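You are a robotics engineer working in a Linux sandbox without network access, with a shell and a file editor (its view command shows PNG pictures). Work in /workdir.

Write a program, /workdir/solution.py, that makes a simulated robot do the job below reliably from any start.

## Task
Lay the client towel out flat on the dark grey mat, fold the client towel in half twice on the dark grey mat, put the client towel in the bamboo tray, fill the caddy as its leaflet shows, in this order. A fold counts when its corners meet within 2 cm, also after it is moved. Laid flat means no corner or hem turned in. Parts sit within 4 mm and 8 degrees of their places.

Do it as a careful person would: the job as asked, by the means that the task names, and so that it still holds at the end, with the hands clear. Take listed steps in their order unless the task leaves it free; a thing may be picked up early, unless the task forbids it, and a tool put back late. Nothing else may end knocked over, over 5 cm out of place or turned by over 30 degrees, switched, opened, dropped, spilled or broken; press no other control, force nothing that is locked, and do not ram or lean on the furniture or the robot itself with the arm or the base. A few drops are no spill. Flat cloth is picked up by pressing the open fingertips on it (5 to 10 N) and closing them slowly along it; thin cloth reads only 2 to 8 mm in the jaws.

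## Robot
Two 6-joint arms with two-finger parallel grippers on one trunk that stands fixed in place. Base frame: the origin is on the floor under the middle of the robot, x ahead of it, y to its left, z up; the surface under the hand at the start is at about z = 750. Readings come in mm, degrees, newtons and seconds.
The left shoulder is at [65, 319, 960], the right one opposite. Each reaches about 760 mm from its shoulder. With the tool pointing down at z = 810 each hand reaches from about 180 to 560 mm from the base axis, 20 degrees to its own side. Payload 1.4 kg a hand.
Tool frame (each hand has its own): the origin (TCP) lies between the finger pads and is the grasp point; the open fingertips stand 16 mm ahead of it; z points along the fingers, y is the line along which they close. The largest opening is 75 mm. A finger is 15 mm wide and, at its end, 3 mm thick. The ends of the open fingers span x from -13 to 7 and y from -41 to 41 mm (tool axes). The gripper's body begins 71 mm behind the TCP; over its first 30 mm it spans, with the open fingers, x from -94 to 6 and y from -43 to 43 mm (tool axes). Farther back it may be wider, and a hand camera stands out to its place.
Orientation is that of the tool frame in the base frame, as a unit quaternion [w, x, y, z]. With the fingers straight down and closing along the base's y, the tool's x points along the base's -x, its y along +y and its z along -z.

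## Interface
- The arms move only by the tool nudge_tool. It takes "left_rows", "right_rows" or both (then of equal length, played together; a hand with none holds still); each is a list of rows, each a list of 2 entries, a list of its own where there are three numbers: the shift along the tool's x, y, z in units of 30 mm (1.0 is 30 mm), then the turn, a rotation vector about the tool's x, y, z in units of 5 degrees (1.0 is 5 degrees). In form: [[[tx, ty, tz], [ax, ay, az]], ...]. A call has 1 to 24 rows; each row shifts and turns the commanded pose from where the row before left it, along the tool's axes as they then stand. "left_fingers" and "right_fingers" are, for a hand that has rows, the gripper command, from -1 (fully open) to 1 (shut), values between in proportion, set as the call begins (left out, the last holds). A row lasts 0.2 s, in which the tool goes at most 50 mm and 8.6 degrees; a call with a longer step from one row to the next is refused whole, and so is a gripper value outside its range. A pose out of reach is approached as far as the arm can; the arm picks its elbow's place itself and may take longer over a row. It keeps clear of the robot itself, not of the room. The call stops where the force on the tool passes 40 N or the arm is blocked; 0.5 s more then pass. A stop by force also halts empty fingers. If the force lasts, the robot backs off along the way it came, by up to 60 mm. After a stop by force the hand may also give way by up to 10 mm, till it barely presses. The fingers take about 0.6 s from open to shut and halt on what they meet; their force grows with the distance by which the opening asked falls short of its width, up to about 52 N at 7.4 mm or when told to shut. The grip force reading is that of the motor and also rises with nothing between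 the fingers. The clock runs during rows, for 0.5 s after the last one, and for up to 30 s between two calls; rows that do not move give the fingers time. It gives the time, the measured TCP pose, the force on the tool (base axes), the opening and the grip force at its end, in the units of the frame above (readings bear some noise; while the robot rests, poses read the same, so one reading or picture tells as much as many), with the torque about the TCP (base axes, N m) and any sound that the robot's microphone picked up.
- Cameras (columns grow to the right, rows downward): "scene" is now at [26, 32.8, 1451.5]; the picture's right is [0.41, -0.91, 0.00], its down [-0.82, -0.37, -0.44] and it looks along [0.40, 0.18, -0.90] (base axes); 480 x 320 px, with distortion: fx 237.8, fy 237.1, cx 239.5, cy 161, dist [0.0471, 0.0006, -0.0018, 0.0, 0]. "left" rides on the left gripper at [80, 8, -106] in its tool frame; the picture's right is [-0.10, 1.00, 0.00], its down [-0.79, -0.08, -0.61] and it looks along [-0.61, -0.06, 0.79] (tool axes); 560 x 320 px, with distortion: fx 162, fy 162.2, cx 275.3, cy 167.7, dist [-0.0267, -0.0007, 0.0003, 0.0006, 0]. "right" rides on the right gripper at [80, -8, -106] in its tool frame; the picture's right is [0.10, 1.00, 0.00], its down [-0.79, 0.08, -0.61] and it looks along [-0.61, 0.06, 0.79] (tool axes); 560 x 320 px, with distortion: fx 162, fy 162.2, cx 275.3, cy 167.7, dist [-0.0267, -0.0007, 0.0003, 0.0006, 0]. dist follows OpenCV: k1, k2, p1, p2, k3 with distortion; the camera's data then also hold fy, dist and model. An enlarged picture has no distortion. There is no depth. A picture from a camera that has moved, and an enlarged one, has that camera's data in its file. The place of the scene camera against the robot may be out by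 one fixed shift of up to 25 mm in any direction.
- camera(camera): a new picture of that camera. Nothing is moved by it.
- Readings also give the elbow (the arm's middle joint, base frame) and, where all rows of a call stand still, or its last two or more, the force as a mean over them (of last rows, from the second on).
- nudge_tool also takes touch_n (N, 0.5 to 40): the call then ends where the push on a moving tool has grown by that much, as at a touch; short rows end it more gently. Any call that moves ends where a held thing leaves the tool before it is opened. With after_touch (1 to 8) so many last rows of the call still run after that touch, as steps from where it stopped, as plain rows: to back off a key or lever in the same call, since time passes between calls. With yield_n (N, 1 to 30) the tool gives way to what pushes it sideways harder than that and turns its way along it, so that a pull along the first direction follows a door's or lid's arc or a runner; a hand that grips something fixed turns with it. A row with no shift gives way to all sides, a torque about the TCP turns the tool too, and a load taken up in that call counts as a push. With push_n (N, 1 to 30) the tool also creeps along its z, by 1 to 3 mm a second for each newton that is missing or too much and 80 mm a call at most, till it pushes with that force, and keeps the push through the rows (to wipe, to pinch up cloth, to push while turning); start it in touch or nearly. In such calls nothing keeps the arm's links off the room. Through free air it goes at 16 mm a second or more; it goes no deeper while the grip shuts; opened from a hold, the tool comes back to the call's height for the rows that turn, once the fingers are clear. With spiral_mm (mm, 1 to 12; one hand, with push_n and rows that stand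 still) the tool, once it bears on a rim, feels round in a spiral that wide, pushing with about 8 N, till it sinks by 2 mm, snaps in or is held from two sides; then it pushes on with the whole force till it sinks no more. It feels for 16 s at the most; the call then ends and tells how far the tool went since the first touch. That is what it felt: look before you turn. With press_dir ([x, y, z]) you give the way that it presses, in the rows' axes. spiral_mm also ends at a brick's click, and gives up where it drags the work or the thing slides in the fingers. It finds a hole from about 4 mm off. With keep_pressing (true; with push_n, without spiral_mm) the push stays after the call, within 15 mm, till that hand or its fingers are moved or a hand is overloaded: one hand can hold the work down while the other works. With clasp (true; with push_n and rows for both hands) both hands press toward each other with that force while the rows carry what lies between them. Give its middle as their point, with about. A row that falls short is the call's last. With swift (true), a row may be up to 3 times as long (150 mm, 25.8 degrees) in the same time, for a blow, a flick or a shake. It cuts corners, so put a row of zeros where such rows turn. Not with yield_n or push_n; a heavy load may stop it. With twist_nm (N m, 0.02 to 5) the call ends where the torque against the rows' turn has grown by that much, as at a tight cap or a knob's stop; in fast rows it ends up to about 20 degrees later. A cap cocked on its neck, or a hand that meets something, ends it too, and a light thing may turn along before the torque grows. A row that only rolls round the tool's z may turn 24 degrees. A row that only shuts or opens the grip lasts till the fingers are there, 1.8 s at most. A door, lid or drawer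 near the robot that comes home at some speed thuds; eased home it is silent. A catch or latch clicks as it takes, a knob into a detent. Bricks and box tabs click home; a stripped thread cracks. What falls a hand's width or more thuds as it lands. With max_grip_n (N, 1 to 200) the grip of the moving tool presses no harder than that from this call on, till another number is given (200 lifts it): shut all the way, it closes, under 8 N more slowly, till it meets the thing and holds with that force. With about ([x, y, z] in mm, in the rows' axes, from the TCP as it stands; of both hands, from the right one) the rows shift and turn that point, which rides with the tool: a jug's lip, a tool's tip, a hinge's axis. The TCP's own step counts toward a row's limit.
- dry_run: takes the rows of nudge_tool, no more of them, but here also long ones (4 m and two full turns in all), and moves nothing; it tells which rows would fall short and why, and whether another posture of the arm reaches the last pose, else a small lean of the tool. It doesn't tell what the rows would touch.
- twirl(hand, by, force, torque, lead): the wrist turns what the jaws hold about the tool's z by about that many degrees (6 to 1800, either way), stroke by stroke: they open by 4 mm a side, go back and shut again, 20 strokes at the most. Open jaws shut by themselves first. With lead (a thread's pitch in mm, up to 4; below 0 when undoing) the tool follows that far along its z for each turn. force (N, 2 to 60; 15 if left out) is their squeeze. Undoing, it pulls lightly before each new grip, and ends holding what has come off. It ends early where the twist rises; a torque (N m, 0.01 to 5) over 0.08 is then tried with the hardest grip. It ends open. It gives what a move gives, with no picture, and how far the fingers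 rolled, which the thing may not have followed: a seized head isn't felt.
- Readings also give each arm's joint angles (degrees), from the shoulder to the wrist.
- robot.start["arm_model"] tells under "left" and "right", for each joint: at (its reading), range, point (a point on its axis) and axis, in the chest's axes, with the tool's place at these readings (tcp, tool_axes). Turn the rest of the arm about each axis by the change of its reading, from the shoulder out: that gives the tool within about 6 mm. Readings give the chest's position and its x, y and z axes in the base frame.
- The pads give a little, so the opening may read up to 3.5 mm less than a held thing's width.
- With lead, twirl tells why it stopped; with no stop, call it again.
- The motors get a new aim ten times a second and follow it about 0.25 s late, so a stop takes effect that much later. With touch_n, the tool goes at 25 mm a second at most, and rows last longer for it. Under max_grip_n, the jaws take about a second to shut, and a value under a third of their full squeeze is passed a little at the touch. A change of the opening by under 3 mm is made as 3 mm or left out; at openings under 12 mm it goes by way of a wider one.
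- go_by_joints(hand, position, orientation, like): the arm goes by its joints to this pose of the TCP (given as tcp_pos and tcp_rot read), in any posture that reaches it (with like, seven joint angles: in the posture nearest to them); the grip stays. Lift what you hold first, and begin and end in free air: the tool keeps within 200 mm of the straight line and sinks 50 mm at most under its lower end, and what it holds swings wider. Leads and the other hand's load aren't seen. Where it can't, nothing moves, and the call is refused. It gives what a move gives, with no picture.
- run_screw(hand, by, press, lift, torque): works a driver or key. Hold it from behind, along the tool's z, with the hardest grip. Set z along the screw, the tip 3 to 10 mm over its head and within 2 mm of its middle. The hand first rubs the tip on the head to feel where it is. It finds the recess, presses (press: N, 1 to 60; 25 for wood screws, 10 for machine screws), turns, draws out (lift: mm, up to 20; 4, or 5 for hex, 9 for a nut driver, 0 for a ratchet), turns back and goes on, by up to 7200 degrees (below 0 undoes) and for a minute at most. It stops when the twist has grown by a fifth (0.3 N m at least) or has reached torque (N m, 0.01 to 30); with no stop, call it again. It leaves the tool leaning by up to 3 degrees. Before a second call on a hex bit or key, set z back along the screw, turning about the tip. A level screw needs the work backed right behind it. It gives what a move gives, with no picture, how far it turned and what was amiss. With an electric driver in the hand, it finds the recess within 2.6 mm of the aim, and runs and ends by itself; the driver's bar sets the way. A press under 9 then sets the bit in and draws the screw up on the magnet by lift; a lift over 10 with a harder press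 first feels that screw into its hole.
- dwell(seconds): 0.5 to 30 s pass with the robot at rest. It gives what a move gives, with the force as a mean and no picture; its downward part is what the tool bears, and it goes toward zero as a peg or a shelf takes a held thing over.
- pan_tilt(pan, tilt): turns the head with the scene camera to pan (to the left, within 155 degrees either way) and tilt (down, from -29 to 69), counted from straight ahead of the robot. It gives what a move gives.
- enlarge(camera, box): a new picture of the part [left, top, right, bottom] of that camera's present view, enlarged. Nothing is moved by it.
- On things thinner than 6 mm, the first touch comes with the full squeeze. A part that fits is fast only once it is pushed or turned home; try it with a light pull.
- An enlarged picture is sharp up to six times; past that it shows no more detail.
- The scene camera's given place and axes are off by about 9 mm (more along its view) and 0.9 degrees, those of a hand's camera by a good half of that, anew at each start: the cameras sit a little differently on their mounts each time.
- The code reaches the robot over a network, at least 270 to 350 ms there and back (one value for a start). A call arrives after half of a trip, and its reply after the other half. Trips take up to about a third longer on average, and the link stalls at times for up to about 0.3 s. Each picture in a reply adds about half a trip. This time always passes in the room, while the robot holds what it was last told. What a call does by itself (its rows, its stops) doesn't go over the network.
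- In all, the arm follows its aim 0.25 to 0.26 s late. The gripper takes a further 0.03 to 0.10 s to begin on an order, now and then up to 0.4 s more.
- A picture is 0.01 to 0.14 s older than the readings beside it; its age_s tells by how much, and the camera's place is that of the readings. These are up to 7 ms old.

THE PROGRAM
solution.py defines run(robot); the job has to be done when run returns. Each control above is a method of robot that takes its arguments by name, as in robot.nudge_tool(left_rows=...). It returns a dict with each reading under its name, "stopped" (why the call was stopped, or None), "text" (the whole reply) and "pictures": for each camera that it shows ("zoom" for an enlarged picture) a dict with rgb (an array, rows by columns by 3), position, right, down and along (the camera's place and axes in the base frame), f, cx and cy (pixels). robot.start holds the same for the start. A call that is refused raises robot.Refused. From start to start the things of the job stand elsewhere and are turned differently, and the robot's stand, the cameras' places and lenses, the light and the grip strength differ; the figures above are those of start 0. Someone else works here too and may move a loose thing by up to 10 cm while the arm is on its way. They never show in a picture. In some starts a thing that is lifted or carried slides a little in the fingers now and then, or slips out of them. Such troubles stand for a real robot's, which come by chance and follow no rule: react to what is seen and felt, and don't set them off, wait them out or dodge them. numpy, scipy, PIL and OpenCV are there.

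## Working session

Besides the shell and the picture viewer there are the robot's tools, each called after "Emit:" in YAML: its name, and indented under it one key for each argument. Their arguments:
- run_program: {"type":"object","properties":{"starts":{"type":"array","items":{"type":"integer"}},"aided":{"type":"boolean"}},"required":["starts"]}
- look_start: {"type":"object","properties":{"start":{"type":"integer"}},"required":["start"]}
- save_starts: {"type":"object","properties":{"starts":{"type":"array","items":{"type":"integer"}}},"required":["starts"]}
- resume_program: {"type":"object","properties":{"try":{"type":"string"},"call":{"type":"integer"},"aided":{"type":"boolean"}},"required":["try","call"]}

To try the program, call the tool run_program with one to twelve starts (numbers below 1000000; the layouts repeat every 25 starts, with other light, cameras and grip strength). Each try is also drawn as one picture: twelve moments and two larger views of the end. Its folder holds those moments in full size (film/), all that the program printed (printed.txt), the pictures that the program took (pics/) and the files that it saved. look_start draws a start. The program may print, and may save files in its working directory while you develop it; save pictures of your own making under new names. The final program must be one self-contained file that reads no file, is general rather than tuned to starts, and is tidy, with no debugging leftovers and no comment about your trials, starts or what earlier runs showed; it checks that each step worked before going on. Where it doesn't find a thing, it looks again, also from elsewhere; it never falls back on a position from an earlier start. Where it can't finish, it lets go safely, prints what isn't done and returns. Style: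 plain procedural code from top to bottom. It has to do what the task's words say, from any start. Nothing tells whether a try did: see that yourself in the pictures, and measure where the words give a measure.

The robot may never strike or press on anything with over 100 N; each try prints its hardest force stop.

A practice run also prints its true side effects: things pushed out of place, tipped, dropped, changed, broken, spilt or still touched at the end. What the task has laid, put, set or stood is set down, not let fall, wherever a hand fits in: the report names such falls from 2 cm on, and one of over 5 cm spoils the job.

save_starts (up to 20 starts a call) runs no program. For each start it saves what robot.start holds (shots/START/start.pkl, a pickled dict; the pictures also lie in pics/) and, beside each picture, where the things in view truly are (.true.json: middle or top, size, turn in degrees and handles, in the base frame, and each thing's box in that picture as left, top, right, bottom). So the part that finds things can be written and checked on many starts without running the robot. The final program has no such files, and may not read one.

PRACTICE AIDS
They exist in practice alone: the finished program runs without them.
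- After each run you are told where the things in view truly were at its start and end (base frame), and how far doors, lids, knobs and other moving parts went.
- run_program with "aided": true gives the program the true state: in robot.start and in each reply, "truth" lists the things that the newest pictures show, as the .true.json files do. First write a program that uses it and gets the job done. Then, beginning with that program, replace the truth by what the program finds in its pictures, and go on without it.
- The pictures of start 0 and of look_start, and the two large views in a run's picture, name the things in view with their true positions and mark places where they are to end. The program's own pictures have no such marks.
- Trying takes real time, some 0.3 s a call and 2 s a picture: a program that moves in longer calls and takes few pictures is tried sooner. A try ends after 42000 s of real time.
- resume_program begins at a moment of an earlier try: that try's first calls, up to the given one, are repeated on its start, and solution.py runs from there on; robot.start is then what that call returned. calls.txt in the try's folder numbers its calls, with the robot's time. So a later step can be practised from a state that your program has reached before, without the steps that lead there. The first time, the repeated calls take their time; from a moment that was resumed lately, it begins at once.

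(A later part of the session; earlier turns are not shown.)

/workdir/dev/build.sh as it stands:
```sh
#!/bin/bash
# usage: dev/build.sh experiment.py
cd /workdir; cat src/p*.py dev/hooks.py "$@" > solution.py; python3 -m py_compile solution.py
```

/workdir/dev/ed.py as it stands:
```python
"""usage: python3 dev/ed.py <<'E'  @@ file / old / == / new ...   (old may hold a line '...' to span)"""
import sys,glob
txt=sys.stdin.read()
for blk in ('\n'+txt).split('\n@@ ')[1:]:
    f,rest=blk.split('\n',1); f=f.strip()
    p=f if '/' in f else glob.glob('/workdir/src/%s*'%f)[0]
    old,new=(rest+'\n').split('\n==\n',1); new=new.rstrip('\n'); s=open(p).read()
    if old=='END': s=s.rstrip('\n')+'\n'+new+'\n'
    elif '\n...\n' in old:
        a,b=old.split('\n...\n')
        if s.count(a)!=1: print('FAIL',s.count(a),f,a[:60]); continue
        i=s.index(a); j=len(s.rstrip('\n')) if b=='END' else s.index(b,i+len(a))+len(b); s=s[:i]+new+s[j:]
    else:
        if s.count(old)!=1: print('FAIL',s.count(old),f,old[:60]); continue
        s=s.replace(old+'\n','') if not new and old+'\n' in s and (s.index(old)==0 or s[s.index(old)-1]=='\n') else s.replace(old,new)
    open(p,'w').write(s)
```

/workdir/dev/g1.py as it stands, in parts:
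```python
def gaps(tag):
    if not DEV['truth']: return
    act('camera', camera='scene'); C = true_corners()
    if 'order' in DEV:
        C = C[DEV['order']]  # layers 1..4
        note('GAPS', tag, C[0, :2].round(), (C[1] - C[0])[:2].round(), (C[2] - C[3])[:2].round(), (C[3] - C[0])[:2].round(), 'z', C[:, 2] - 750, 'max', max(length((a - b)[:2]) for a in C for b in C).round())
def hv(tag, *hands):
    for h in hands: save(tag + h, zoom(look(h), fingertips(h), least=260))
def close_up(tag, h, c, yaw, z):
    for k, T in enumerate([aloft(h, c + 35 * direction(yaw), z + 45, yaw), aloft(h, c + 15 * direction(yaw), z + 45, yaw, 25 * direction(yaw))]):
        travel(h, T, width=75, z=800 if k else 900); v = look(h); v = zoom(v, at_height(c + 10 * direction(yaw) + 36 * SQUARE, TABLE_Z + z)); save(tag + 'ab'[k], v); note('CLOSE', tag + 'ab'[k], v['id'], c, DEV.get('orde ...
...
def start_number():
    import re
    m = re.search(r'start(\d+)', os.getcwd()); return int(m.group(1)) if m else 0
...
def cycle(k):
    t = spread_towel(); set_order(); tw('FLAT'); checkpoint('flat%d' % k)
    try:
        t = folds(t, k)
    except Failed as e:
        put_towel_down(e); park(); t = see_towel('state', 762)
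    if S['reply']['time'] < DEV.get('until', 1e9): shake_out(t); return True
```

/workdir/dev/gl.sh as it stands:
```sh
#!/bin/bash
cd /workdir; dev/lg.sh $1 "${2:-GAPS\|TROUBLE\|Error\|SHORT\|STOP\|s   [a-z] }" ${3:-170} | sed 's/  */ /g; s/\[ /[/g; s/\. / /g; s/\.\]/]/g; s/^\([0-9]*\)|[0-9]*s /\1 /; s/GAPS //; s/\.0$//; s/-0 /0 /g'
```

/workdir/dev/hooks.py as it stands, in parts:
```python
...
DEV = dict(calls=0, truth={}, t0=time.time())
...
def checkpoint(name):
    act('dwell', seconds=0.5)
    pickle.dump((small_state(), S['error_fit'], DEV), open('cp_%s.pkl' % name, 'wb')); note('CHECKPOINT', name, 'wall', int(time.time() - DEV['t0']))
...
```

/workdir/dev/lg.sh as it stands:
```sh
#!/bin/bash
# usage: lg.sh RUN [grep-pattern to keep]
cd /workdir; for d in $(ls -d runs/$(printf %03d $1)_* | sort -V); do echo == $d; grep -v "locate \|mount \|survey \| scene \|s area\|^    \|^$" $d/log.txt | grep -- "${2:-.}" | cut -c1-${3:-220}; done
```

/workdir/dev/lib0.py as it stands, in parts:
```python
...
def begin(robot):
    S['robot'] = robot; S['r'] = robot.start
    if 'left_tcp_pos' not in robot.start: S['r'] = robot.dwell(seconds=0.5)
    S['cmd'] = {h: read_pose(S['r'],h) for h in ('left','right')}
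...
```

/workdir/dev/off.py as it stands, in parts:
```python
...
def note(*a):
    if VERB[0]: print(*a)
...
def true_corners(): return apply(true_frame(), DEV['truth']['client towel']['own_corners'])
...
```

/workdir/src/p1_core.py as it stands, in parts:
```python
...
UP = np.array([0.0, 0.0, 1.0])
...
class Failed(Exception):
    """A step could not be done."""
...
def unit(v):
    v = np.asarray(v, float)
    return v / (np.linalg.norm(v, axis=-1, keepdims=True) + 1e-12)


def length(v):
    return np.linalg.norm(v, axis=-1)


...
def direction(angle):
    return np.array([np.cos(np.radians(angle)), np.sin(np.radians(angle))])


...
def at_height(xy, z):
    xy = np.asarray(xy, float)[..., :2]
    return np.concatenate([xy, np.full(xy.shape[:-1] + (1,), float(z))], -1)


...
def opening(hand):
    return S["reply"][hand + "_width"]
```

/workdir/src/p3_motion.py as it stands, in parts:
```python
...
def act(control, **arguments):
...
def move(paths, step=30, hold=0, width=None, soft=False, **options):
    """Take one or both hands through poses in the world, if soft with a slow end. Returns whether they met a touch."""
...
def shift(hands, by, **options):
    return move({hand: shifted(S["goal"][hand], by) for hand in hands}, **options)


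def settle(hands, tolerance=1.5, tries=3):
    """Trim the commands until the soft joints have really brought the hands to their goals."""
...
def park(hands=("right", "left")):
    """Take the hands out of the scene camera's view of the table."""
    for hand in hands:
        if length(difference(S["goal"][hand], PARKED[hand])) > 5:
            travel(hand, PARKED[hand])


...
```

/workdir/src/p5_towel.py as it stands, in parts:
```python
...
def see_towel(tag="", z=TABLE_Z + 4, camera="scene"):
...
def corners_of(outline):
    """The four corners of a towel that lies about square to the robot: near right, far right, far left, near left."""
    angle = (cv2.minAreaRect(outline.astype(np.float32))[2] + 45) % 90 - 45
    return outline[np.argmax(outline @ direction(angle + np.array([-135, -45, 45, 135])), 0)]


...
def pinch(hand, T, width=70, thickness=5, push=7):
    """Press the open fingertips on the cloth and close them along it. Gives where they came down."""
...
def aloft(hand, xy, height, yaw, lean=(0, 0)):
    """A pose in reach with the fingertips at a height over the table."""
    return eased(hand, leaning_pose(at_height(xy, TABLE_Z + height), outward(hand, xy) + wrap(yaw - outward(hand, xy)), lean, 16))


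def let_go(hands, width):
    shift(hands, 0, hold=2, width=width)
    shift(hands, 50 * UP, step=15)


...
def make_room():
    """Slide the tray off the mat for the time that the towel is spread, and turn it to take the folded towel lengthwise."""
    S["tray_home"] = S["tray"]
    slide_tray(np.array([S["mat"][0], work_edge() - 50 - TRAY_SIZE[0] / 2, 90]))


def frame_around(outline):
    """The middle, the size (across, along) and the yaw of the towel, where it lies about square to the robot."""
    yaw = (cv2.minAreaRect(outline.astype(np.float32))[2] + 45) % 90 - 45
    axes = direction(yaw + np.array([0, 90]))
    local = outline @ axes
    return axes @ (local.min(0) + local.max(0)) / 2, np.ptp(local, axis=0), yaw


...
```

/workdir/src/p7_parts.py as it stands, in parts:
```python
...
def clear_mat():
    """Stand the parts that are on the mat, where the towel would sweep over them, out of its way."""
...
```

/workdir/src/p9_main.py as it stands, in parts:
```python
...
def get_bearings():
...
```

View /workdir/my/a.png

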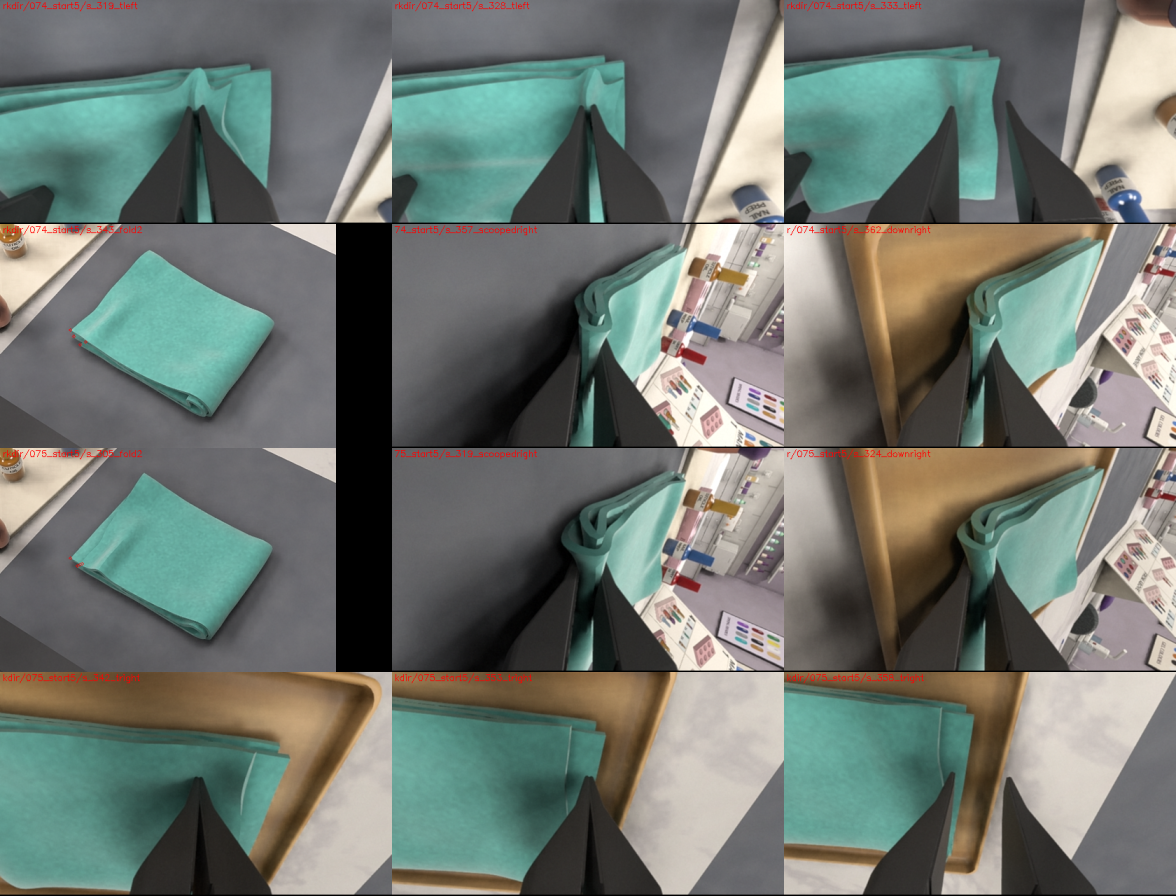

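```bash
cd /workdir && python3 dev/ed.py <<'E'
@@ p5
    shift(["left"], at_height(53 * way, 4), step=8)
==
    shift(["left"], at_height(45 * way, 4), step=8)
    gaps("f2open")  # dev
    move({"left": [aloft("left", end - short * way, 70, yaw) for short in (10, 138)]}, step=25)
    move({"left": aloft("left", end - 138 * way, 27, yaw)}, width=0, soft=True)
    settle(["left"])
    move({"left": [aloft("left", end - short * way, height, yaw) for short, height in ((60, 27), (20, 50))]}, step=8)


def pinch_top_layer(hand, spot, yaw):
    """Pinch up the folded towel's top layer alone."""
    width = 32
    for attempt in range(5):
        pinch(hand, aloft(hand, spot + 4 * attempt * direction(yaw - 70), 0, yaw), width, 25, 3)
        if 2 < opening(hand) < 6:
            return
        width += 6 if opening(hand) < 6 else -6
        let_go([hand], 40)
    raise Failed("the towel's top layer could not be pinched")


def tug_top_layer(hand, corner, yaw, by):
    """Draw the top layer's corner along; the outer layer comes short by its longer way round the fold."""
    way = direction(yaw + 90)
    pinch_top_layer(hand, corner - 33 * way + 26 * direction(yaw), yaw)
    shift([hand], 14 * UP, step=7)
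    shift([hand], at_height(by + 4 * way, 0), step=5)
    shift([hand], at_height(15 * way, 0), step=5, width=32, hold=2)
    shift([hand], 40 * UP, step=12)
@@ p5
    for inward, width in ((45, 24), (55, 20), (65, 28), (75, 16), (85, 34)):
...
        let_go([hand], 40)
==
    spot = corner + 55 * unit(middle - corner)
    pinch_top_layer(hand, spot, 0)
@@ p5
    aside = size[0] / 2 - DEV.get("aside", 30)
==
    aside = size[0] / 2 - 30
@@ p5
    gaps("scooped"); hv("scooped", "right")  # dev
==
@@ p5
    hv("down", "right"); gaps("down")  # dev
==
@@ p5
    gaps("f2pinched")  # dev
==
@@ p5
    note("ENDS", start, end, yaw, "w", opening("left")); gaps("mid")  # dev
==
    note("ENDS", start, end, yaw, "w", opening("left"))  # dev
@@ dev/g1.py
    close_up('k2', 'left', corners_of(t['outline'])[3], -45, 12); park()
==
    c = corners_of(t['outline'])[3]; yaw = frame_around(t['outline'])[2]; close_up('k2', 'left', c, yaw - 45, 12)
    for _ in range(2):
        act('camera', camera='scene'); C = true_corners()[DEV['order'], :2]; by = C[:3].mean(0) + 8 * direction(yaw + 90) - C[3]
        if not 9 < length(by) < 50: break
        note('TUG', by); tug_top_layer('left', C[3], yaw, by); gaps('tugged'); close_up('k4', 'left', c, yaw - 45, 12)
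    park(); t = see_towel('even', 762)
E
python3 - <<'E'
import re
s=open('/workdir/src/p5_towel.py').read()
s=re.sub(r'(\n    [^\n]*)\n\n(    [^\n]*)(?<!""")\n',lambda m:m.group(0) if '"""' in m.group(1) or m.group(1).startswith('\n        return') else m.group(1)+'\n'+m.group(2)+'\n',s)
open('/workdir/src/p5_towel.py','w').write(s)
E
sed -n '/^def fold_crosswise/,/^def pinch_top/p;/^def load_tray/,$p' src/p5_towel.py
cat > dev/batch1.py <<'E'
def run(robot):
    begin(robot); DEV['stop'] = 1350; DEV['until'] = 800; DEV['limit'] = 8
    try:
        n = start_number(); get_bearings(); clear_mat(); make_room(); checkpoint('room')
        for k in range(3):
            DEV['half'] = (145, 140)[(n + k) % 2]; note('VARIANT', n, DEV['half'])
            if not cycle(k): break
    except Exception:
        note(traceback.format_exc()[-600:])
E
dev/build.sh dev/g1.py dev/batch1.py; grep -h "e1\|/tmp\|runs/" runs/00[1-9]*/log.txt 2>/dev/null | head -3
```

```text
def fold_crosswise(strip):
    """Pinch the strip's right end and turn it over on to the left end like a page. The opening fingers stroke it out."""
    start, yaw = end_of(strip, -1)
    way = direction(yaw + 90)
    pinch("left", aloft("left", start + 40 * way, 0, yaw))
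    move({"left": [aloft("left", start + far * way, height, yaw) for far, height in ((45, 40), (85, 100), (150, 122), (185, 122))]}, step=14)
    check_hold(["left"])
    end, yaw = end_of(see_towel("mid", TABLE_Z + 7, "left"), 1)
    note("ENDS", start, end, yaw, "w", opening("left"))  # dev
    way = direction(yaw + 90)
    move({"left": [aloft("left", end - short * way, height, yaw) for short, height in ((135, 95), (95, 58), (80, 30))]}, step=14, soft=True)
    settle(["left"], 2)
    check_hold(["left"])
    hv("laid", "left"); gaps("f2laid")  # dev
    shift(["left"], at_height(32 * way, 0), step=11, width=75, hold=2)
    shift(["left"], at_height(45 * way, 4), step=8)
    gaps("f2open")  # dev
    move({"left": [aloft("left", end - short * way, 70, yaw) for short in (10, 138)]}, step=25)
    move({"left": aloft("left", end - 138 * way, 27, yaw)}, width=0, soft=True)
    settle(["left"])
    move({"left": [aloft("left", end - short * way, height, yaw) for short, height in ((60, 27), (20, 50))]}, step=8)


def pinch_top_layer(hand, spot, yaw):
def load_tray(stack):
    """Grip the folded towel by the bulge of its last fold, draw it over the tray's rim and set it down there."""
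    middle, size, yaw = frame_around(stack["outline"])
    way = direction(yaw + 90)
    aside = size[0] / 2 - 30
    fold = middle - size[1] / 2 * way - aside * direction(yaw)
    travel("right", scoop_pose(fold - 25 * way, 60, yaw, 55, 55), width=55)
    locate_hand(look("right"))
    move({"right": scoop_pose(fold - 15 * way, 14, yaw, 55, 55)}, soft=True)
    settle(["right"], 2)
    move({"right": scoop_pose(fold - 15 * way, -12, yaw, 55, 55)}, step=4, touch_n=6)
    height = difference(scoop_pose(fold, 0, yaw, 55, 55), hand_pose("right"))[2]
    move({"right": [scoop_pose(fold + depth * way, height, yaw, 55, 55) for depth in (-15, 14)]}, step=5, hold=1)
    for depth, width in ((15, 43), (22, 31), (29, 20), (35, 8)):
        move({"right": scoop_pose(fold + depth * way, height + 1, yaw, 55, width)}, width=width)
    shift(["right"], 0, hold=3, width=0, max_grip_n=200)
    note("scoop", fold, size, yaw, height, "w", opening("right"))  # dev
    check_hold(["right"])
    end = S["tray"][:2] - [aside, 87]
    move({"right": [scoop_pose(fold + 15 * way, 45, yaw, 55, 8), scoop_pose([end[0], fold[1] - 150], 48, 0, 55, 8),
                    scoop_pose(end + [0, 30], 45, 0, 50, 8), scoop_pose(end, 10, 0, 45, 8)]}, step=12, soft=True)
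    check_hold(["right"])
    move({"right": scoop_pose(end, 10, 0, 45, 50)}, width=50, hold=1)
    move({"right": [scoop_pose(end - [0, 27], z, 0, 35, 50) for z in (16, 60)]}, step=8)


def shake_out(towel):
    """Lift a badly folded towel by its top layer alone, so that it falls open, and lay it on the mat."""
    middle, corner = towel["outline"].mean(0), corners_of(towel["outline"])[3]
    hand = "right" if corner[1] < 60 else "left"
    spot = corner + 55 * unit(middle - corner)
    pinch_top_layer(hand, spot, 0)
    y = work_edge() + 170 + 70 * SIDE[hand]
    path = ((spot, 120), (middle, 470), ((340, y - 60), 470), ((360, y), 300), ((400, y + 130), 20))
    move({hand: [aloft(hand, xy, height, outward(hand, xy)) for xy, height in path]}, step=20)
    let_go([hand], 50)
/workdir/runs/005_start5 ['.link', 'solution.py', 'printed.txt', 'pics']
```

Emit:
run_program:
  starts: [30,31,34,35,36,41,25,26,27,28,29,33]
  aided: true

```text
start 30: the program ran to its end; ended at 1311 s after 578 calls; force stops 0; side effects: towel tray was pushed out of place; client towel is still touched; picture: runs/076_start30/film.png
truly, at the start (base frame, mm): client towel middle [281.0, 161.0, 780.0], its own corners [[181.0, 144.0, 753.0], [311.0, 174.0, 753.0], [417.0, 168.0, 753.0], [174.0, 161.0, 792.0]], 18% lying open; dark grey mat top [380.0, 250.0, 750.0], turned -90.0 degrees; bamboo tray top [340.0, -19.0, 754.0], turned -80.0 degrees; manicure caddy middle [464.0, 684.0, 770.0], turned 7.0 degrees; base coat bottle middle [264.0, 700.0, 797.0], turned -6.0 degrees; cherry polish bottle middle [479.0, 529.0, 797.0], turned -80.0 degrees; top coat bottle middle [207.0, 574.0, 797.0], turned -41.0 degrees; nail prep bottle middle [428.0, 533.0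, 797.0], turned -52.0 degrees; small oil bottle middle [353.0, 568.0, 797.0], turned -30.0 degrees; hand cream tube middle [200.0, 675.0, 800.0], turned 124.0 degrees; nail dusting brush middle [263.0, 515.0, 796.0], turned -93.0 degrees; bamboo tray middle [340.0, -19.0, 760.0], turned -80.0 degrees; caddy board middle [338.0, 603.0, 754.0], turned -94.0 degrees
truly, at the end (base frame, mm): client towel middle [356.0, 216.0, 759.0], its own corners [[405.0, 419.0, 754.0], [476.0, 35.0, 753.0], [349.0, 83.0, 758.0], [389.0, 294.0, 758.0]], 55% lying open; dark grey mat top [380.0, 250.0, 750.0], turned -90.0 degrees; bamboo tray top [382.0, -226.0, 754.0], turned -4.0 degrees; manicure caddy middle [464.0, 684.0, 770.0], turned 7.0 degrees; cherry polish bottle middle [479.0, 529.0, 797.0], turned -80.0 degrees; nail prep bottle middle [428.0, 533.0, 797.0], turned -52.0 degrees; small oil bottle middle [353.0, 568.0, 797.0], turned -30.0 degrees; nail dusting brush middle [263.0, 515.0, 796.0], turned -93.0 degrees; bamboo tray middle [382.0, -226.0, 760.0], turned -4.0 degrees; caddy board middle [338.0, 603.0, 754.0], turned -94.0 degrees
Looking again, because an arm cannot follow its way
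Looking again, because an arm cannot follow its way
Looking again, because a move was stopped: stopped in row 24 (right hand): the arm was blocked; the commanded pose is now the measured one

start 31: the program ran to its end; ended at 1350 s after 573 calls; force stops 0; side effects: towel tray was pushed out of place; client towel is still touched; picture: runs/076_start31/film.png
truly, at the start (base frame, mm): client towel middle [346.0, 183.0, 778.0], its own corners [[265.0, 123.0, 753.0], [366.0, 211.0, 753.0], [467.0, 256.0, 753.0], [254.0, 138.0, 772.0]], 18% lying open; dark grey mat top [380.0, 250.0, 750.0], turned -90.0 degrees; bamboo tray top [316.0, -20.0, 754.0], turned -91.0 degrees; manicure caddy middle [458.0, 583.0, 770.0], turned -90.0 degrees; base coat bottle middle [248.0, 661.0, 797.0], turned -70.0 degrees; cherry polish bottle middle [301.0, 739.0, 764.0], turned -179.0 degrees; top coat bottle middle [304.0, 535.0, 797.0], turned 19.0 degrees; nail prep bottle middle [361.0, 665.0, 797.0], turned 158.0 degrees; small oil bottle middle [202.0, 504.0, 797.0], turned 48.0 degrees; hand cream tube middle [370.0, 526.0, 800.0], turned 1.0 degrees; nail dusting brush middle [348.0, 582.0, 796.0], turned -90.0 degrees; bamboo tray middle [316.0, -20.0, 760.0], turned -91.0 degrees; caddy board middle [358.0, 582.0, 754.0], turned -90.0 degrees
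truly, at the end (base frame, mm): client towel middle [353.0, 233.0, 755.0], its own corners [[450.0, 36.0, 751.0], [447.0, 431.0, 753.0], [278.0, 429.0, 768.0], [259.0, 41.0, 776.0]], 78% lying open; dark grey mat top [380.0, 250.0, 750.0], turned -90.0 degrees; manicure caddy middle [458.0, 583.0, 770.0], turned -90.0 degrees; base coat bottle middle [248.0, 661.0, 797.0], turned -70.0 degrees; cherry polish bottle middle [301.0, 739.0, 764.0], turned -179.0 degrees; top coat bottle middle [304.0, 535.0, 797.0], turned 19.0 degrees; nail prep bottle middle [361.0, 665.0, 797.0], turned 158.0 degrees; small oil bottle middle [202.0, 504.0, 797.0], turned 48.0 degrees; hand cream tube middle [370.0, 526.0, 800.0], turned 1.0 degrees; nail dusting brush middle [348.0, 582.0, 796.0], turned -90.0 degrees; bamboo tray middle [365.0, -235.0, 760.0], turned -3.0 degrees; caddy board middle [358.0, 582.0, 754.0], turned -90.0 degrees
Looking again, because the left hand pinched up no ridge

start 34: the program ran to its end; ended at 1353 s after 592 calls; force stops 0; side effects: towel tray was pushed out of place; picture: runs/076_start34/film.png
truly, at the start (base frame, mm): client towel middle [300.0, 162.0, 778.0], its own corners [[223.0, 94.0, 753.0], [318.0, 191.0, 753.0], [424.0, 236.0, 753.0], [208.0, 112.0, 773.0]], 18% lying open; dark grey mat top [380.0, 150.0, 750.0], turned -90.0 degrees; bamboo tray top [333.0, -106.0, 754.0], turned -94.0 degrees; manicure caddy middle [488.0, 493.0, 770.0], turned -94.0 degrees; base coat bottle middle [348.0, 523.0, 797.0], turned 9.0 degrees; cherry polish bottle middle [383.0, 418.0, 797.0], turned -44.0 degrees; top coat bottle middle [337.0, 591.0, 797.0], turned 151.0 degrees; nail prep bottle middle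 [389.0, 588.0, 797.0], turned 160.0 degrees; small oil bottle middle [270.0, 578.0, 797.0], turned 111.0 degrees; hand cream tube middle [313.0, 426.0, 800.0], turned 48.0 degrees; nail dusting brush middle [241.0, 522.0, 796.0], turned 92.0 degrees; bamboo tray middle [333.0, -106.0, 760.0], turned -94.0 degrees; caddy board middle [388.0, 501.0, 754.0], turned -94.0 degrees
truly, at the end (base frame, mm): client towel middle [358.0, 216.0, 763.0], its own corners [[292.0, 300.0, 772.0], [292.0, 306.0, 753.0], [284.0, 308.0, 758.0], [290.0, 321.0, 764.0]], 26% lying open; dark grey mat top [380.0, 150.0, 750.0], turned -90.0 degrees; bamboo tray top [370.0, -318.0, 754.0], turned -4.0 degrees; manicure caddy middle [488.0, 493.0, 770.0], turned -94.0 degrees; base coat bottle middle [348.0, 523.0, 797.0], turned 9.0 degrees; cherry polish bottle middle [383.0, 418.0, 797.0], turned -44.0 degrees; nail prep bottle middle [389.0, 588.0, 797.0], turned 160.0 degrees; hand cream tube middle [313.0, 426.0, 800.0], turned 48.0 degrees; nail dusting brush middle [241.0, 522.0, 796.0], turned 92.0 degrees; caddy board middle [388.0, 501.0, 754.0], turned -94.0 degrees; bamboo tray middle [370.0, -318.0, 760.0], turned -4.0 degrees; caddy leaflet middle [687.0, 545.0, 883.0], turned -93.0 degrees
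Looking again, because a move was stopped: stopped in row 5 (left hand): the arm was blocked; the commanded pose is now the measured one

start 35: the program ran to its end; ended at 1040 s after 500 calls; force stops 0; side effects: towel tray was pushed out of place; picture: runs/076_start35/film.png
truly, at the start (base frame, mm): client towel middle [309.0, 183.0, 777.0], its own corners [[229.0, 120.0, 753.0], [328.0, 210.0, 753.0], [427.0, 261.0, 753.0], [213.0, 136.0, 775.0]], 17% lying open; dark grey mat top [380.0, 250.0, 750.0], turned -90.0 degrees; bamboo tray top [398.0, -73.0, 754.0], turned -110.0 degrees; manicure caddy middle [461.0, 533.0, 770.0], turned 87.0 degrees; base coat bottle middle [217.0, 643.0, 797.0], turned 117.0 degrees; cherry polish bottle middle [458.0, 716.0, 764.0], turned -9.0 degrees; top coat bottle middle [214.0, 496.0, 797.0], turned -59.0 degrees; nail prep bottle middle [261.0, 566.0, 797.0], turned -73.0 degrees; small oil bottle middle [307.0, 670.0, 797.0], turned -111.0 degrees; hand cream tube middle [204.0, 586.0, 800.0], turned 97.0 degrees; nail dusting brush middle [361.0, 507.0, 796.0], turned -178.0 degrees; bamboo tray middle [398.0, -73.0, 760.0], turned -110.0 degrees; caddy board middle [359.0, 577.0, 754.0], turned -97.0 degrees
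truly, at the end (base frame, mm): client towel middle [378.0, -235.0, 766.0], its own corners [[300.0, -158.0, 774.0], [314.0, -140.0, 757.0], [307.0, -138.0, 763.0], [309.0, -135.0, 770.0]], 27% lying open; dark grey mat top [380.0, 250.0, 750.0], turned -90.0 degrees; bamboo tray top [377.0, -242.0, 754.0], turned -3.0 degrees; manicure caddy middle [461.0, 533.0, 770.0], turned 87.0 degrees; base coat bottle middle [217.0, 643.0, 797.0], turned 117.0 degrees; cherry polish bottle middle [458.0, 716.0, 764.0], turned -9.0 degrees; top coat bottle middle [214.0, 496.0, 797.0], turned -59.0 degrees; nail prep bottle middle [261.0, 566.0, 797.0], turned -73.0 degrees; small oil bottle middle [307.0, 670.0, 797.0], turned -111.0 degrees; hand cream tube middle [204.0, 586.0, 800.0], turned 97.0 degrees; nail dusting brush middle [361.0, 507.0, 796.0], turned -178.0 degrees; bamboo tray middle [377.0, -242.0, 760.0], turned -3.0 degrees; caddy board middle [359.0, 577.0, 754.0], turned -97.0 degrees

start 36: the program ran to its end; ended at 966 s after 448 calls; force stops 0; side effects: towel tray was pushed out of place; picture: runs/076_start36/film.png
truly, at the start (base frame, mm): client towel middle [336.0, 267.0, 773.0], its own corners [[235.0, 224.0, 753.0], [353.0, 299.0, 753.0], [475.0, 340.0, 753.0], [238.0, 235.0, 786.0]], 25% lying open; dark grey mat top [380.0, 300.0, 750.0], turned -90.0 degrees; bamboo tray top [380.0, -50.0, 754.0], turned -101.0 degrees; manicure caddy middle [470.0, 637.0, 770.0], turned 109.0 degrees; base coat bottle middle [207.0, 730.0, 797.0], turned -1.0 degrees; cherry polish bottle middle [318.0, 572.0, 797.0], turned -24.0 degrees; top coat bottle middle [244.0, 645.0, 797.0], turned 171.0 degrees; nail prep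 bottle middle [287.0, 755.0, 797.0], turned 123.0 degrees; small oil bottle middle [329.0, 659.0, 797.0], turned -130.0 degrees; hand cream tube middle [268.0, 699.0, 800.0], turned 28.0 degrees; nail dusting brush middle [360.0, 739.0, 796.0], turned -169.0 degrees; bamboo tray middle [380.0, -50.0, 760.0], turned -101.0 degrees; caddy board middle [376.0, 678.0, 754.0], turned -81.0 degrees
truly, at the end (base frame, mm): client towel middle [375.0, -208.0, 766.0], its own corners [[300.0, -126.0, 775.0], [305.0, -124.0, 757.0], [295.0, -123.0, 763.0], [303.0, -105.0, 767.0]], 27% lying open; dark grey mat top [380.0, 300.0, 750.0], turned -90.0 degrees; bamboo tray top [377.0, -219.0, 754.0], turned -2.0 degrees; manicure caddy middle [470.0, 637.0, 770.0], turned 109.0 degrees; base coat bottle middle [207.0, 730.0, 797.0], turned -1.0 degrees; cherry polish bottle middle [318.0, 572.0, 797.0], turned -24.0 degrees; top coat bottle middle [244.0, 645.0, 797.0], turned 171.0 degrees; nail prep bottle middle [287.0, 755.0, 797.0], turned 123.0 degrees; small oil bottle middle [329.0, 659.0, 797.0], turned -130.0 degrees; hand cream tube middle [268.0, 699.0, 800.0], turned 28.0 degrees; nail dusting brush middle [360.0, 739.0, 796.0], turned -169.0 degrees; bamboo tray middle [377.0, -219.0, 760.0], turned -2.0 degrees; caddy board middle [376.0, 678.0, 754.0], turned -81.0 degrees
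Looking again, because the left hand has no hold on the towel

start 41: the program ran to its end; ended at 897 s after 436 calls; force stops 0; side effects: towel tray was pushed out of place; picture: runs/076_start41/film.png
truly, at the start (base frame, mm): client towel middle [379.0, 159.0, 779.0], its own corners [[285.0, 103.0, 753.0], [385.0, 152.0, 753.0], [509.0, 235.0, 753.0], [283.0, 111.0, 766.0]], 19% lying open; dark grey mat top [380.0, 250.0, 750.0], turned -90.0 degrees; bamboo tray top [371.0, -17.0, 754.0], turned -76.0 degrees; manicure caddy middle [473.0, 507.0, 770.0], turned 89.0 degrees; base coat bottle middle [194.0, 558.0, 797.0], turned 87.0 degrees; cherry polish bottle middle [388.0, 601.0, 797.0], turned 92.0 degrees; top coat bottle middle [355.0, 540.0, 797.0], turned 99.0 degrees; nail prep bottle middle [422.0, 745.0, 764.0], turned -3.0 degrees; small oil bottle middle [296.0, 760.0, 764.0], turned 176.0 degrees; hand cream tube middle [223.0, 611.0, 800.0], turned -25.0 degrees; nail dusting brush middle [278.0, 500.0, 796.0], turned -115.0 degrees; bamboo tray middle [371.0, -17.0, 760.0], turned -76.0 degrees; caddy board middle [355.0, 594.0, 754.0], turned -94.0 degrees
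truly, at the end (base frame, mm): client towel middle [371.0, -225.0, 766.0], its own corners [[307.0, -125.0, 767.0], [300.0, -130.0, 763.0], [307.0, -131.0, 757.0], [306.0, -135.0, 777.0]], 27% lying open; dark grey mat top [380.0, 250.0, 750.0], turned -90.0 degrees; bamboo tray top [363.0, -222.0, 754.0], turned -5.0 degrees; manicure caddy middle [473.0, 507.0, 770.0], turned 89.0 degrees; base coat bottle middle [194.0, 558.0, 797.0], turned 87.0 degrees; cherry polish bottle middle [388.0, 601.0, 797.0], turned 92.0 degrees; top coat bottle middle [355.0, 540.0, 797.0], turned 99.0 degrees; nail prep bottle middle [422.0, 745.0, 764.0], turned -3.0 degrees; small oil bottle middle [296.0, 760.0, 764.0], turned 176.0 degrees; hand cream tube middle [223.0, 611.0, 800.0], turned -25.0 degrees; nail dusting brush middle [278.0, 500.0, 796.0], turned -115.0 degrees; bamboo tray middle [363.0, -222.0, 760.0], turned -5.0 degrees; caddy board middle [355.0, 594.0, 754.0], turned -94.0 degrees
Looking again, because the right hand pinched up no ridge

start 25: the program ran to its end; ended at 1130 s after 530 calls; force stops 0; side effects: towel tray was pushed out of place; picture: runs/076_start25/film.png
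truly, at the start (base frame, mm): client towel middle [377.0, 177.0, 774.0], its own corners [[275.0, 150.0, 753.0], [400.0, 201.0, 753.0], [509.0, 234.0, 753.0], [272.0, 138.0, 753.0]], 22% lying open; dark grey mat top [380.0, 250.0, 750.0], turned -90.0 degrees; bamboo tray top [395.0, -98.0, 754.0], turned -110.0 degrees; manicure caddy middle [445.0, 593.0, 770.0], turned -92.0 degrees; base coat bottle middle [262.0, 658.0, 797.0], turned 111.0 degrees; cherry polish bottle middle [396.0, 388.0, 789.0], turned 161.0 degrees; top coat bottle middle [210.0, 575.0, 797.0], turned -2.0 degrees; nail prep bottle middle [337.0, 662.0, 797.0], turned -92.0 degrees; small oil bottle middle [247.0, 441.0, 764.0], turned 179.0 degrees; hand cream tube middle [203.0, 621.0, 800.0], turned 87.0 degrees; nail dusting brush middle [205.0, 758.0, 765.0], turned -3.0 degrees; bamboo tray middle [395.0, -98.0, 760.0], turned -110.0 degrees; caddy board middle [345.0, 596.0, 754.0], turned -92.0 degrees
truly, at the end (base frame, mm): client towel middle [373.0, -244.0, 766.0], its own corners [[301.0, -160.0, 775.0], [311.0, -150.0, 757.0], [305.0, -146.0, 762.0], [310.0, -144.0, 767.0]], 26% lying open; dark grey mat top [380.0, 250.0, 750.0], turned -90.0 degrees; bamboo tray top [373.0, -247.0, 754.0], turned -4.0 degrees; manicure caddy middle [445.0, 593.0, 770.0], turned -92.0 degrees; base coat bottle middle [262.0, 658.0, 797.0], turned 111.0 degrees; cherry polish bottle middle [308.0, 751.0, 789.0], turned -150.0 degrees; top coat bottle middle [210.0, 575.0, 797.0], turned -2.0 degrees; nail prep bottle middle [334.0, 663.0, 797.0], turned -91.0 degrees; small oil bottle middle [307.0, 559.0, 797.0], turned 177.0 degrees; hand cream tube middle [202.0, 621.0, 800.0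], turned 87.0 degrees; nail dusting brush middle [205.0, 758.0, 765.0], turned -3.0 degrees; bamboo tray middle [373.0, -247.0, 760.0], turned -4.0 degrees; caddy board middle [345.0, 596.0, 754.0], turned -92.0 degrees
Looking again, because the fingers did not get hold of the oil
Looking again, because a move was stopped: stopped in row 4 (left hand): the held thing left the tool; the commanded pose is now the measured one
Looking again, because a move was stopped: stopped in row 4 (left hand): the held thing left the tool; the commanded pose is now the measured one
Looking again, because the fingers did not get hold of the oil

start 26: the program ran to its end; ended at 1143 s after 512 calls; force stops 0; side effects: towel tray was pushed out of place; picture: runs/076_start26/film.png
truly, at the start (base frame, mm): client towel middle [330.0, 220.0, 779.0], its own corners [[244.0, 164.0, 753.0], [350.0, 249.0, 753.0], [447.0, 294.0, 753.0], [231.0, 186.0, 778.0]], 19% lying open; dark grey mat top [380.0, 250.0, 750.0], turned -90.0 degrees; bamboo tray top [374.0, -22.0, 754.0], turned -83.0 degrees; manicure caddy middle [504.0, 531.0, 770.0], turned 98.0 degrees; base coat bottle middle [237.0, 513.0, 797.0], turned -139.0 degrees; cherry polish bottle middle [340.0, 447.0, 764.0], turned 1.0 degrees; top coat bottle middle [315.0, 669.0, 797.0], turned -155.0 degrees; nail prep bottle middle [373.0, 688.0, 797.0], turned -40.0 degrees; small oil bottle middle [391.0, 607.0, 797.0], turned 10.0 degrees; hand cream tube middle [476.0, 748.0, 764.0], turned 175.0 degrees; nail dusting brush middle [223.0, 581.0, 796.0], turned 89.0 degrees; bamboo tray middle [374.0, -22.0, 760.0], turned -83.0 degrees; caddy board middle [373.0, 593.0, 754.0], turned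 -91.0 degrees
truly, at the end (base frame, mm): client towel middle [386.0, -234.0, 766.0], its own corners [[317.0, -146.0, 774.0], [324.0, -143.0, 757.0], [315.0, -141.0, 761.0], [321.0, -136.0, 767.0]], 26% lying open; dark grey mat top [380.0, 250.0, 750.0], turned -90.0 degrees; bamboo tray top [375.0, -239.0, 754.0], turned -2.0 degrees; manicure caddy middle [504.0, 531.0, 770.0], turned 98.0 degrees; base coat bottle middle [237.0, 513.0, 797.0], turned -139.0 degrees; cherry polish bottle middle [195.0, 725.0, 789.0], turned 60.0 degrees; top coat bottle middle [315.0, 669.0, 797.0], turned -155.0 degrees; nail prep bottle middle [373.0, 688.0, 797.0], turned -40.0 degrees; small oil bottle middle [391.0, 607.0, 797.0], turned 10.0 degrees; hand cream tube middle [476.0, 748.0, 764.0], turned 175.0 degrees; nail dusting brush middle [223.0, 581.0, 796.0], turned 89.0 degrees; bamboo tray middle [375.0, -239.0, 760.0], turned -2.0 degrees; caddy board middle [373.0, 593.0, 754.0], turned -91.0 degrees

start 27: the program ran to its end; ended at 1093 s after 509 calls; force stops 0; side effects: towel tray was pushed out of place; picture: runs/076_start27/film.png
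truly, at the start (base frame, mm): client towel middle [301.0, 206.0, 777.0], its own corners [[217.0, 144.0, 753.0], [319.0, 231.0, 753.0], [426.0, 284.0, 753.0], [197.0, 161.0, 789.0]], 18% lying open; dark grey mat top [380.0, 250.0, 750.0], turned -90.0 degrees; bamboo tray top [343.0, -44.0, 754.0], turned -68.0 degrees; manicure caddy middle [478.0, 656.0, 770.0], turned 115.0 degrees; base coat bottle middle [214.0, 502.0, 797.0], turned -3.0 degrees; cherry polish bottle middle [376.0, 439.0, 764.0], turned -178.0 degrees; top coat bottle middle [304.0, 450.0, 764.0], turned 179.0 degrees; nail prep bottle middle [279.0, 636.0, 797.0], turned 87.0 degrees; small oil bottle middle [355.0, 544.0, 797.0], turned -83.0 degrees; hand cream tube middle [200.0, 583.0, 800.0], turned -15.0 degrees; nail dusting brush middle [293.0, 692.0, 796.0], turned -105.0 degrees; bamboo tray middle [343.0, -44.0, 760.0], turned -68.0 degrees; caddy board middle [355.0, 600.0, 754.0], turned -90.0 degrees
truly, at the end (base frame, mm): client towel middle [395.0, -232.0, 766.0], its own corners [[317.0, -156.0, 774.0], [329.0, -135.0, 757.0], [317.0, -145.0, 761.0], [322.0, -133.0, 766.0]], 27% lying open; dark grey mat top [380.0, 250.0, 750.0], turned -90.0 degrees; bamboo tray top [391.0, -241.0, 754.0], turned -3.0 degrees; manicure caddy middle [478.0, 656.0, 770.0], turned 115.0 degrees; base coat bottle middle [214.0, 502.0, 797.0], turned -3.0 degrees; cherry polish bottle middle [264.0, 557.0, 797.0], turned 30.0 degrees; top coat bottle middle [192.0, 748.0, 789.0], turned -8.0 degrees; nail prep bottle middle [279.0, 636.0, 797.0], turned 87.0 degrees; small oil bottle middle [355.0, 544.0, 797.0], turned -83.0 degrees; hand cream tube middle [200.0, 583.0, 800.0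], turned -15.0 degrees; nail dusting brush middle [293.0, 692.0, 796.0], turned -105.0 degrees; bamboo tray middle [391.0, -241.0, 760.0], turned -3.0 degrees; caddy board middle [355.0, 600.0, 754.0], turned -90.0 degrees

start 28: the program ran to its end; ended at 1354 s after 611 calls; force stops 0; side effects: towel tray was pushed out of place; client towel is still touched; picture: runs/076_start28/film.png
truly, at the start (base frame, mm): client towel middle [380.0, 206.0, 779.0], its own corners [[274.0, 199.0, 753.0], [410.0, 216.0, 753.0], [523.0, 185.0, 757.0], [282.0, 225.0, 776.0]], 18% lying open; dark grey mat top [380.0, 300.0, 750.0], turned -90.0 degrees; bamboo tray top [389.0, -31.0, 754.0], turned -74.0 degrees; manicure caddy middle [467.0, 676.0, 770.0], turned -7.0 degrees; base coat bottle middle [226.0, 639.0, 797.0], turned -178.0 degrees; cherry polish bottle middle [230.0, 709.0, 797.0], turned 80.0 degrees; top coat bottle middle [495.0, 564.0, 797.0], turned 56.0 degrees; nail prep bottle middle [276.0, 674.0, 797.0], turned 4.0 degrees; small oil bottle middle [335.0, 741.0, 797.0], turned -8.0 degrees; hand cream tube middle [223.0, 583.0, 800.0], turned 49.0 degrees; nail dusting brush middle [451.0, 509.0, 765.0], turned 9.0 degrees; bamboo tray middle [389.0, -31.0, 760.0], turned -74.0 degrees; caddy board middle [348.0, 648.0, 754.0], turned -88.0 degrees
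truly, at the end (base frame, mm): client towel middle [362.0, 283.0, 757.0], its own corners [[311.0, 84.0, 753.0], [309.0, 478.0, 753.0], [292.0, 478.0, 757.0], [302.0, 84.0, 757.0]], 49% lying open; dark grey mat top [380.0, 300.0, 750.0], turned -90.0 degrees; manicure caddy middle [467.0, 676.0, 770.0], turned -7.0 degrees; base coat bottle middle [226.0, 639.0, 797.0], turned -178.0 degrees; cherry polish bottle middle [230.0, 710.0, 797.0], turned 80.0 degrees; top coat bottle middle [495.0, 564.0, 797.0], turned 56.0 degrees; nail prep bottle middle [276.0, 674.0, 797.0], turned 4.0 degrees; small oil bottle middle [335.0, 741.0, 797.0], turned -8.0 degrees; hand cream tube middle [223.0, 583.0, 800.0], turned 49.0 degrees; nail dusting brush middle [317.0, 608.0, 796.0], turned -169.0 degrees; caddy board middle [348.0, 648.0, 754.0], turned -88.0 degrees; caddy leaflet middle [725.0, 604.0, 883.0], turned -85.0 degrees; bamboo tray middle [378.0, -233.0, 760.0], turned -4.0 degrees

start 29: the program ran to its end; ended at 1161 s after 542 calls; force stops 0; side effects: towel tray was pushed out of place; picture: runs/076_start29/film.png
truly, at the start (base frame, mm): client towel middle [319.0, 228.0, 779.0], its own corners [[242.0, 159.0, 753.0], [334.0, 259.0, 753.0], [432.0, 321.0, 753.0], [229.0, 172.0, 777.0]], 18% lying open; dark grey mat top [380.0, 250.0, 750.0], turned -90.0 degrees; bamboo tray top [374.0, -112.0, 754.0], turned -88.0 degrees; manicure caddy middle [493.0, 626.0, 770.0], turned -67.0 degrees; base coat bottle middle [222.0, 637.0, 797.0], turned 147.0 degrees; cherry polish bottle middle [213.0, 505.0, 797.0], turned -81.0 degrees; top coat bottle middle [290.0, 663.0, 797.0], turned -84.0 degrees; nail prep bottle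 middle [373.0, 436.0, 764.0], turned 2.0 degrees; small oil bottle middle [286.0, 445.0, 764.0], turned -177.0 degrees; hand cream tube middle [281.0, 611.0, 800.0], turned 135.0 degrees; nail dusting brush middle [357.0, 659.0, 796.0], turned 129.0 degrees; bamboo tray middle [374.0, -112.0, 760.0], turned -88.0 degrees; caddy board middle [355.0, 600.0, 754.0], turned -90.0 degrees
truly, at the end (base frame, mm): client towel middle [387.0, -210.0, 766.0], its own corners [[314.0, -128.0, 775.0], [316.0, -112.0, 757.0], [329.0, -110.0, 764.0], [318.0, -110.0, 768.0]], 27% lying open; dark grey mat top [380.0, 250.0, 750.0], turned -90.0 degrees; bamboo tray top [382.0, -219.0, 754.0], turned -3.0 degrees; manicure caddy middle [493.0, 626.0, 770.0], turned -67.0 degrees; base coat bottle middle [222.0, 637.0, 797.0], turned 147.0 degrees; cherry polish bottle middle [213.0, 505.0, 797.0], turned -81.0 degrees; top coat bottle middle [290.0, 663.0, 797.0], turned -84.0 degrees; nail prep bottle middle [240.0, 754.0, 789.0], turned 133.0 degrees; small oil bottle middle [370.0, 563.0, 797.0], turned 39.0 degrees; hand cream tube middle [281.0, 611.0, 800.0], turned 135.0 degrees; nail dusting brush middle [357.0, 659.0, 796.0], turned 129.0 degrees; bamboo tray middle [382.0, -219.0, 760.0], turned -3.0 degrees; caddy board middle [355.0, 600.0, 754.0], turned -90.0 degrees

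start 33: the program ran to its end; ended at 1357 s after 577 calls; force stops 0; side effects: towel tray was pushed out of place; picture: runs/076_start33/film.png
truly, at the start (base frame, mm): client towel middle [295.0, 214.0, 779.0], its own corners [[227.0, 134.0, 753.0], [308.0, 243.0, 753.0], [414.0, 310.0, 753.0], [214.0, 134.0, 781.0]], 20% lying open; dark grey mat top [380.0, 250.0, 750.0], turned -90.0 degrees; bamboo tray top [394.0, 2.0, 754.0], turned -70.0 degrees; manicure caddy middle [498.0, 623.0, 770.0], turned 103.0 degrees; base coat bottle middle [205.0, 758.0, 764.0], turned -180.0 degrees; cherry polish bottle middle [332.0, 683.0, 797.0], turned 128.0 degrees; top coat bottle middle [388.0, 570.0, 797.0], turned -9.0 degrees; nail prep bottle middle [200.0, 591.0, 797.0], turned 81.0 degrees; small oil bottle middle [281.0, 583.0, 797.0], turned 21.0 degrees; hand cream tube middle [283.0, 525.0, 800.0], turned -65.0 degrees; nail dusting brush middle [368.0, 464.0, 765.0], turned 175.0 degrees; bamboo tray middle [394.0, 2.0, 760.0], turned -70.0 degrees; caddy board middle [350.0, 602.0, 754.0], turned -90.0 degrees
truly, at the end (base frame, mm): client towel middle [394.0, 229.0, 754.0], its own corners [[249.0, 34.0, 753.0], [263.0, 433.0, 753.0], [532.0, 422.0, 753.0], [528.0, 29.0, 753.0]], 97% lying open; dark grey mat top [380.0, 250.0, 750.0], turned -90.0 degrees; bamboo tray top [374.0, -234.0, 754.0], turned -4.0 degrees; manicure caddy middle [498.0, 623.0, 770.0], turned 103.0 degrees; base coat bottle middle [205.0, 758.0, 764.0], turned -180.0 degrees; cherry polish bottle middle [332.0, 683.0, 797.0], turned 128.0 degrees; top coat bottle middle [388.0, 570.0, 797.0], turned -9.0 degrees; nail prep bottle middle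 [200.0, 591.0, 797.0], turned 81.0 degrees; small oil bottle middle [281.0, 583.0, 797.0], turned 21.0 degrees; hand cream tube middle [283.0, 525.0, 800.0], turned -65.0 degrees; nail dusting brush middle [245.0, 648.0, 796.0], turned -91.0 degrees; bamboo tray middle [374.0, -234.0, 760.0], turned -4.0 degrees; caddy board middle [350.0, 602.0, 754.0], turned -90.0 degrees
```

```bash
cd /workdir; dev/gl.sh 076 "GAPS fold\|GAPS f2open\|GAPS t\|TUG\|VARIANT\|TROUBLE\|Error\|Failed\|SHORT\|STOP\|CHECKPOINT flat" 150
```

```text
== runs/062_start0
357 fold1 [477 447] [-6 3] [-6 9] [-13 -395] z [3 8 9 3] max 398
391 fold2 [471 440] [-7 4] [17 15] [-9 -11] z [3 8 12 25] max 23
```

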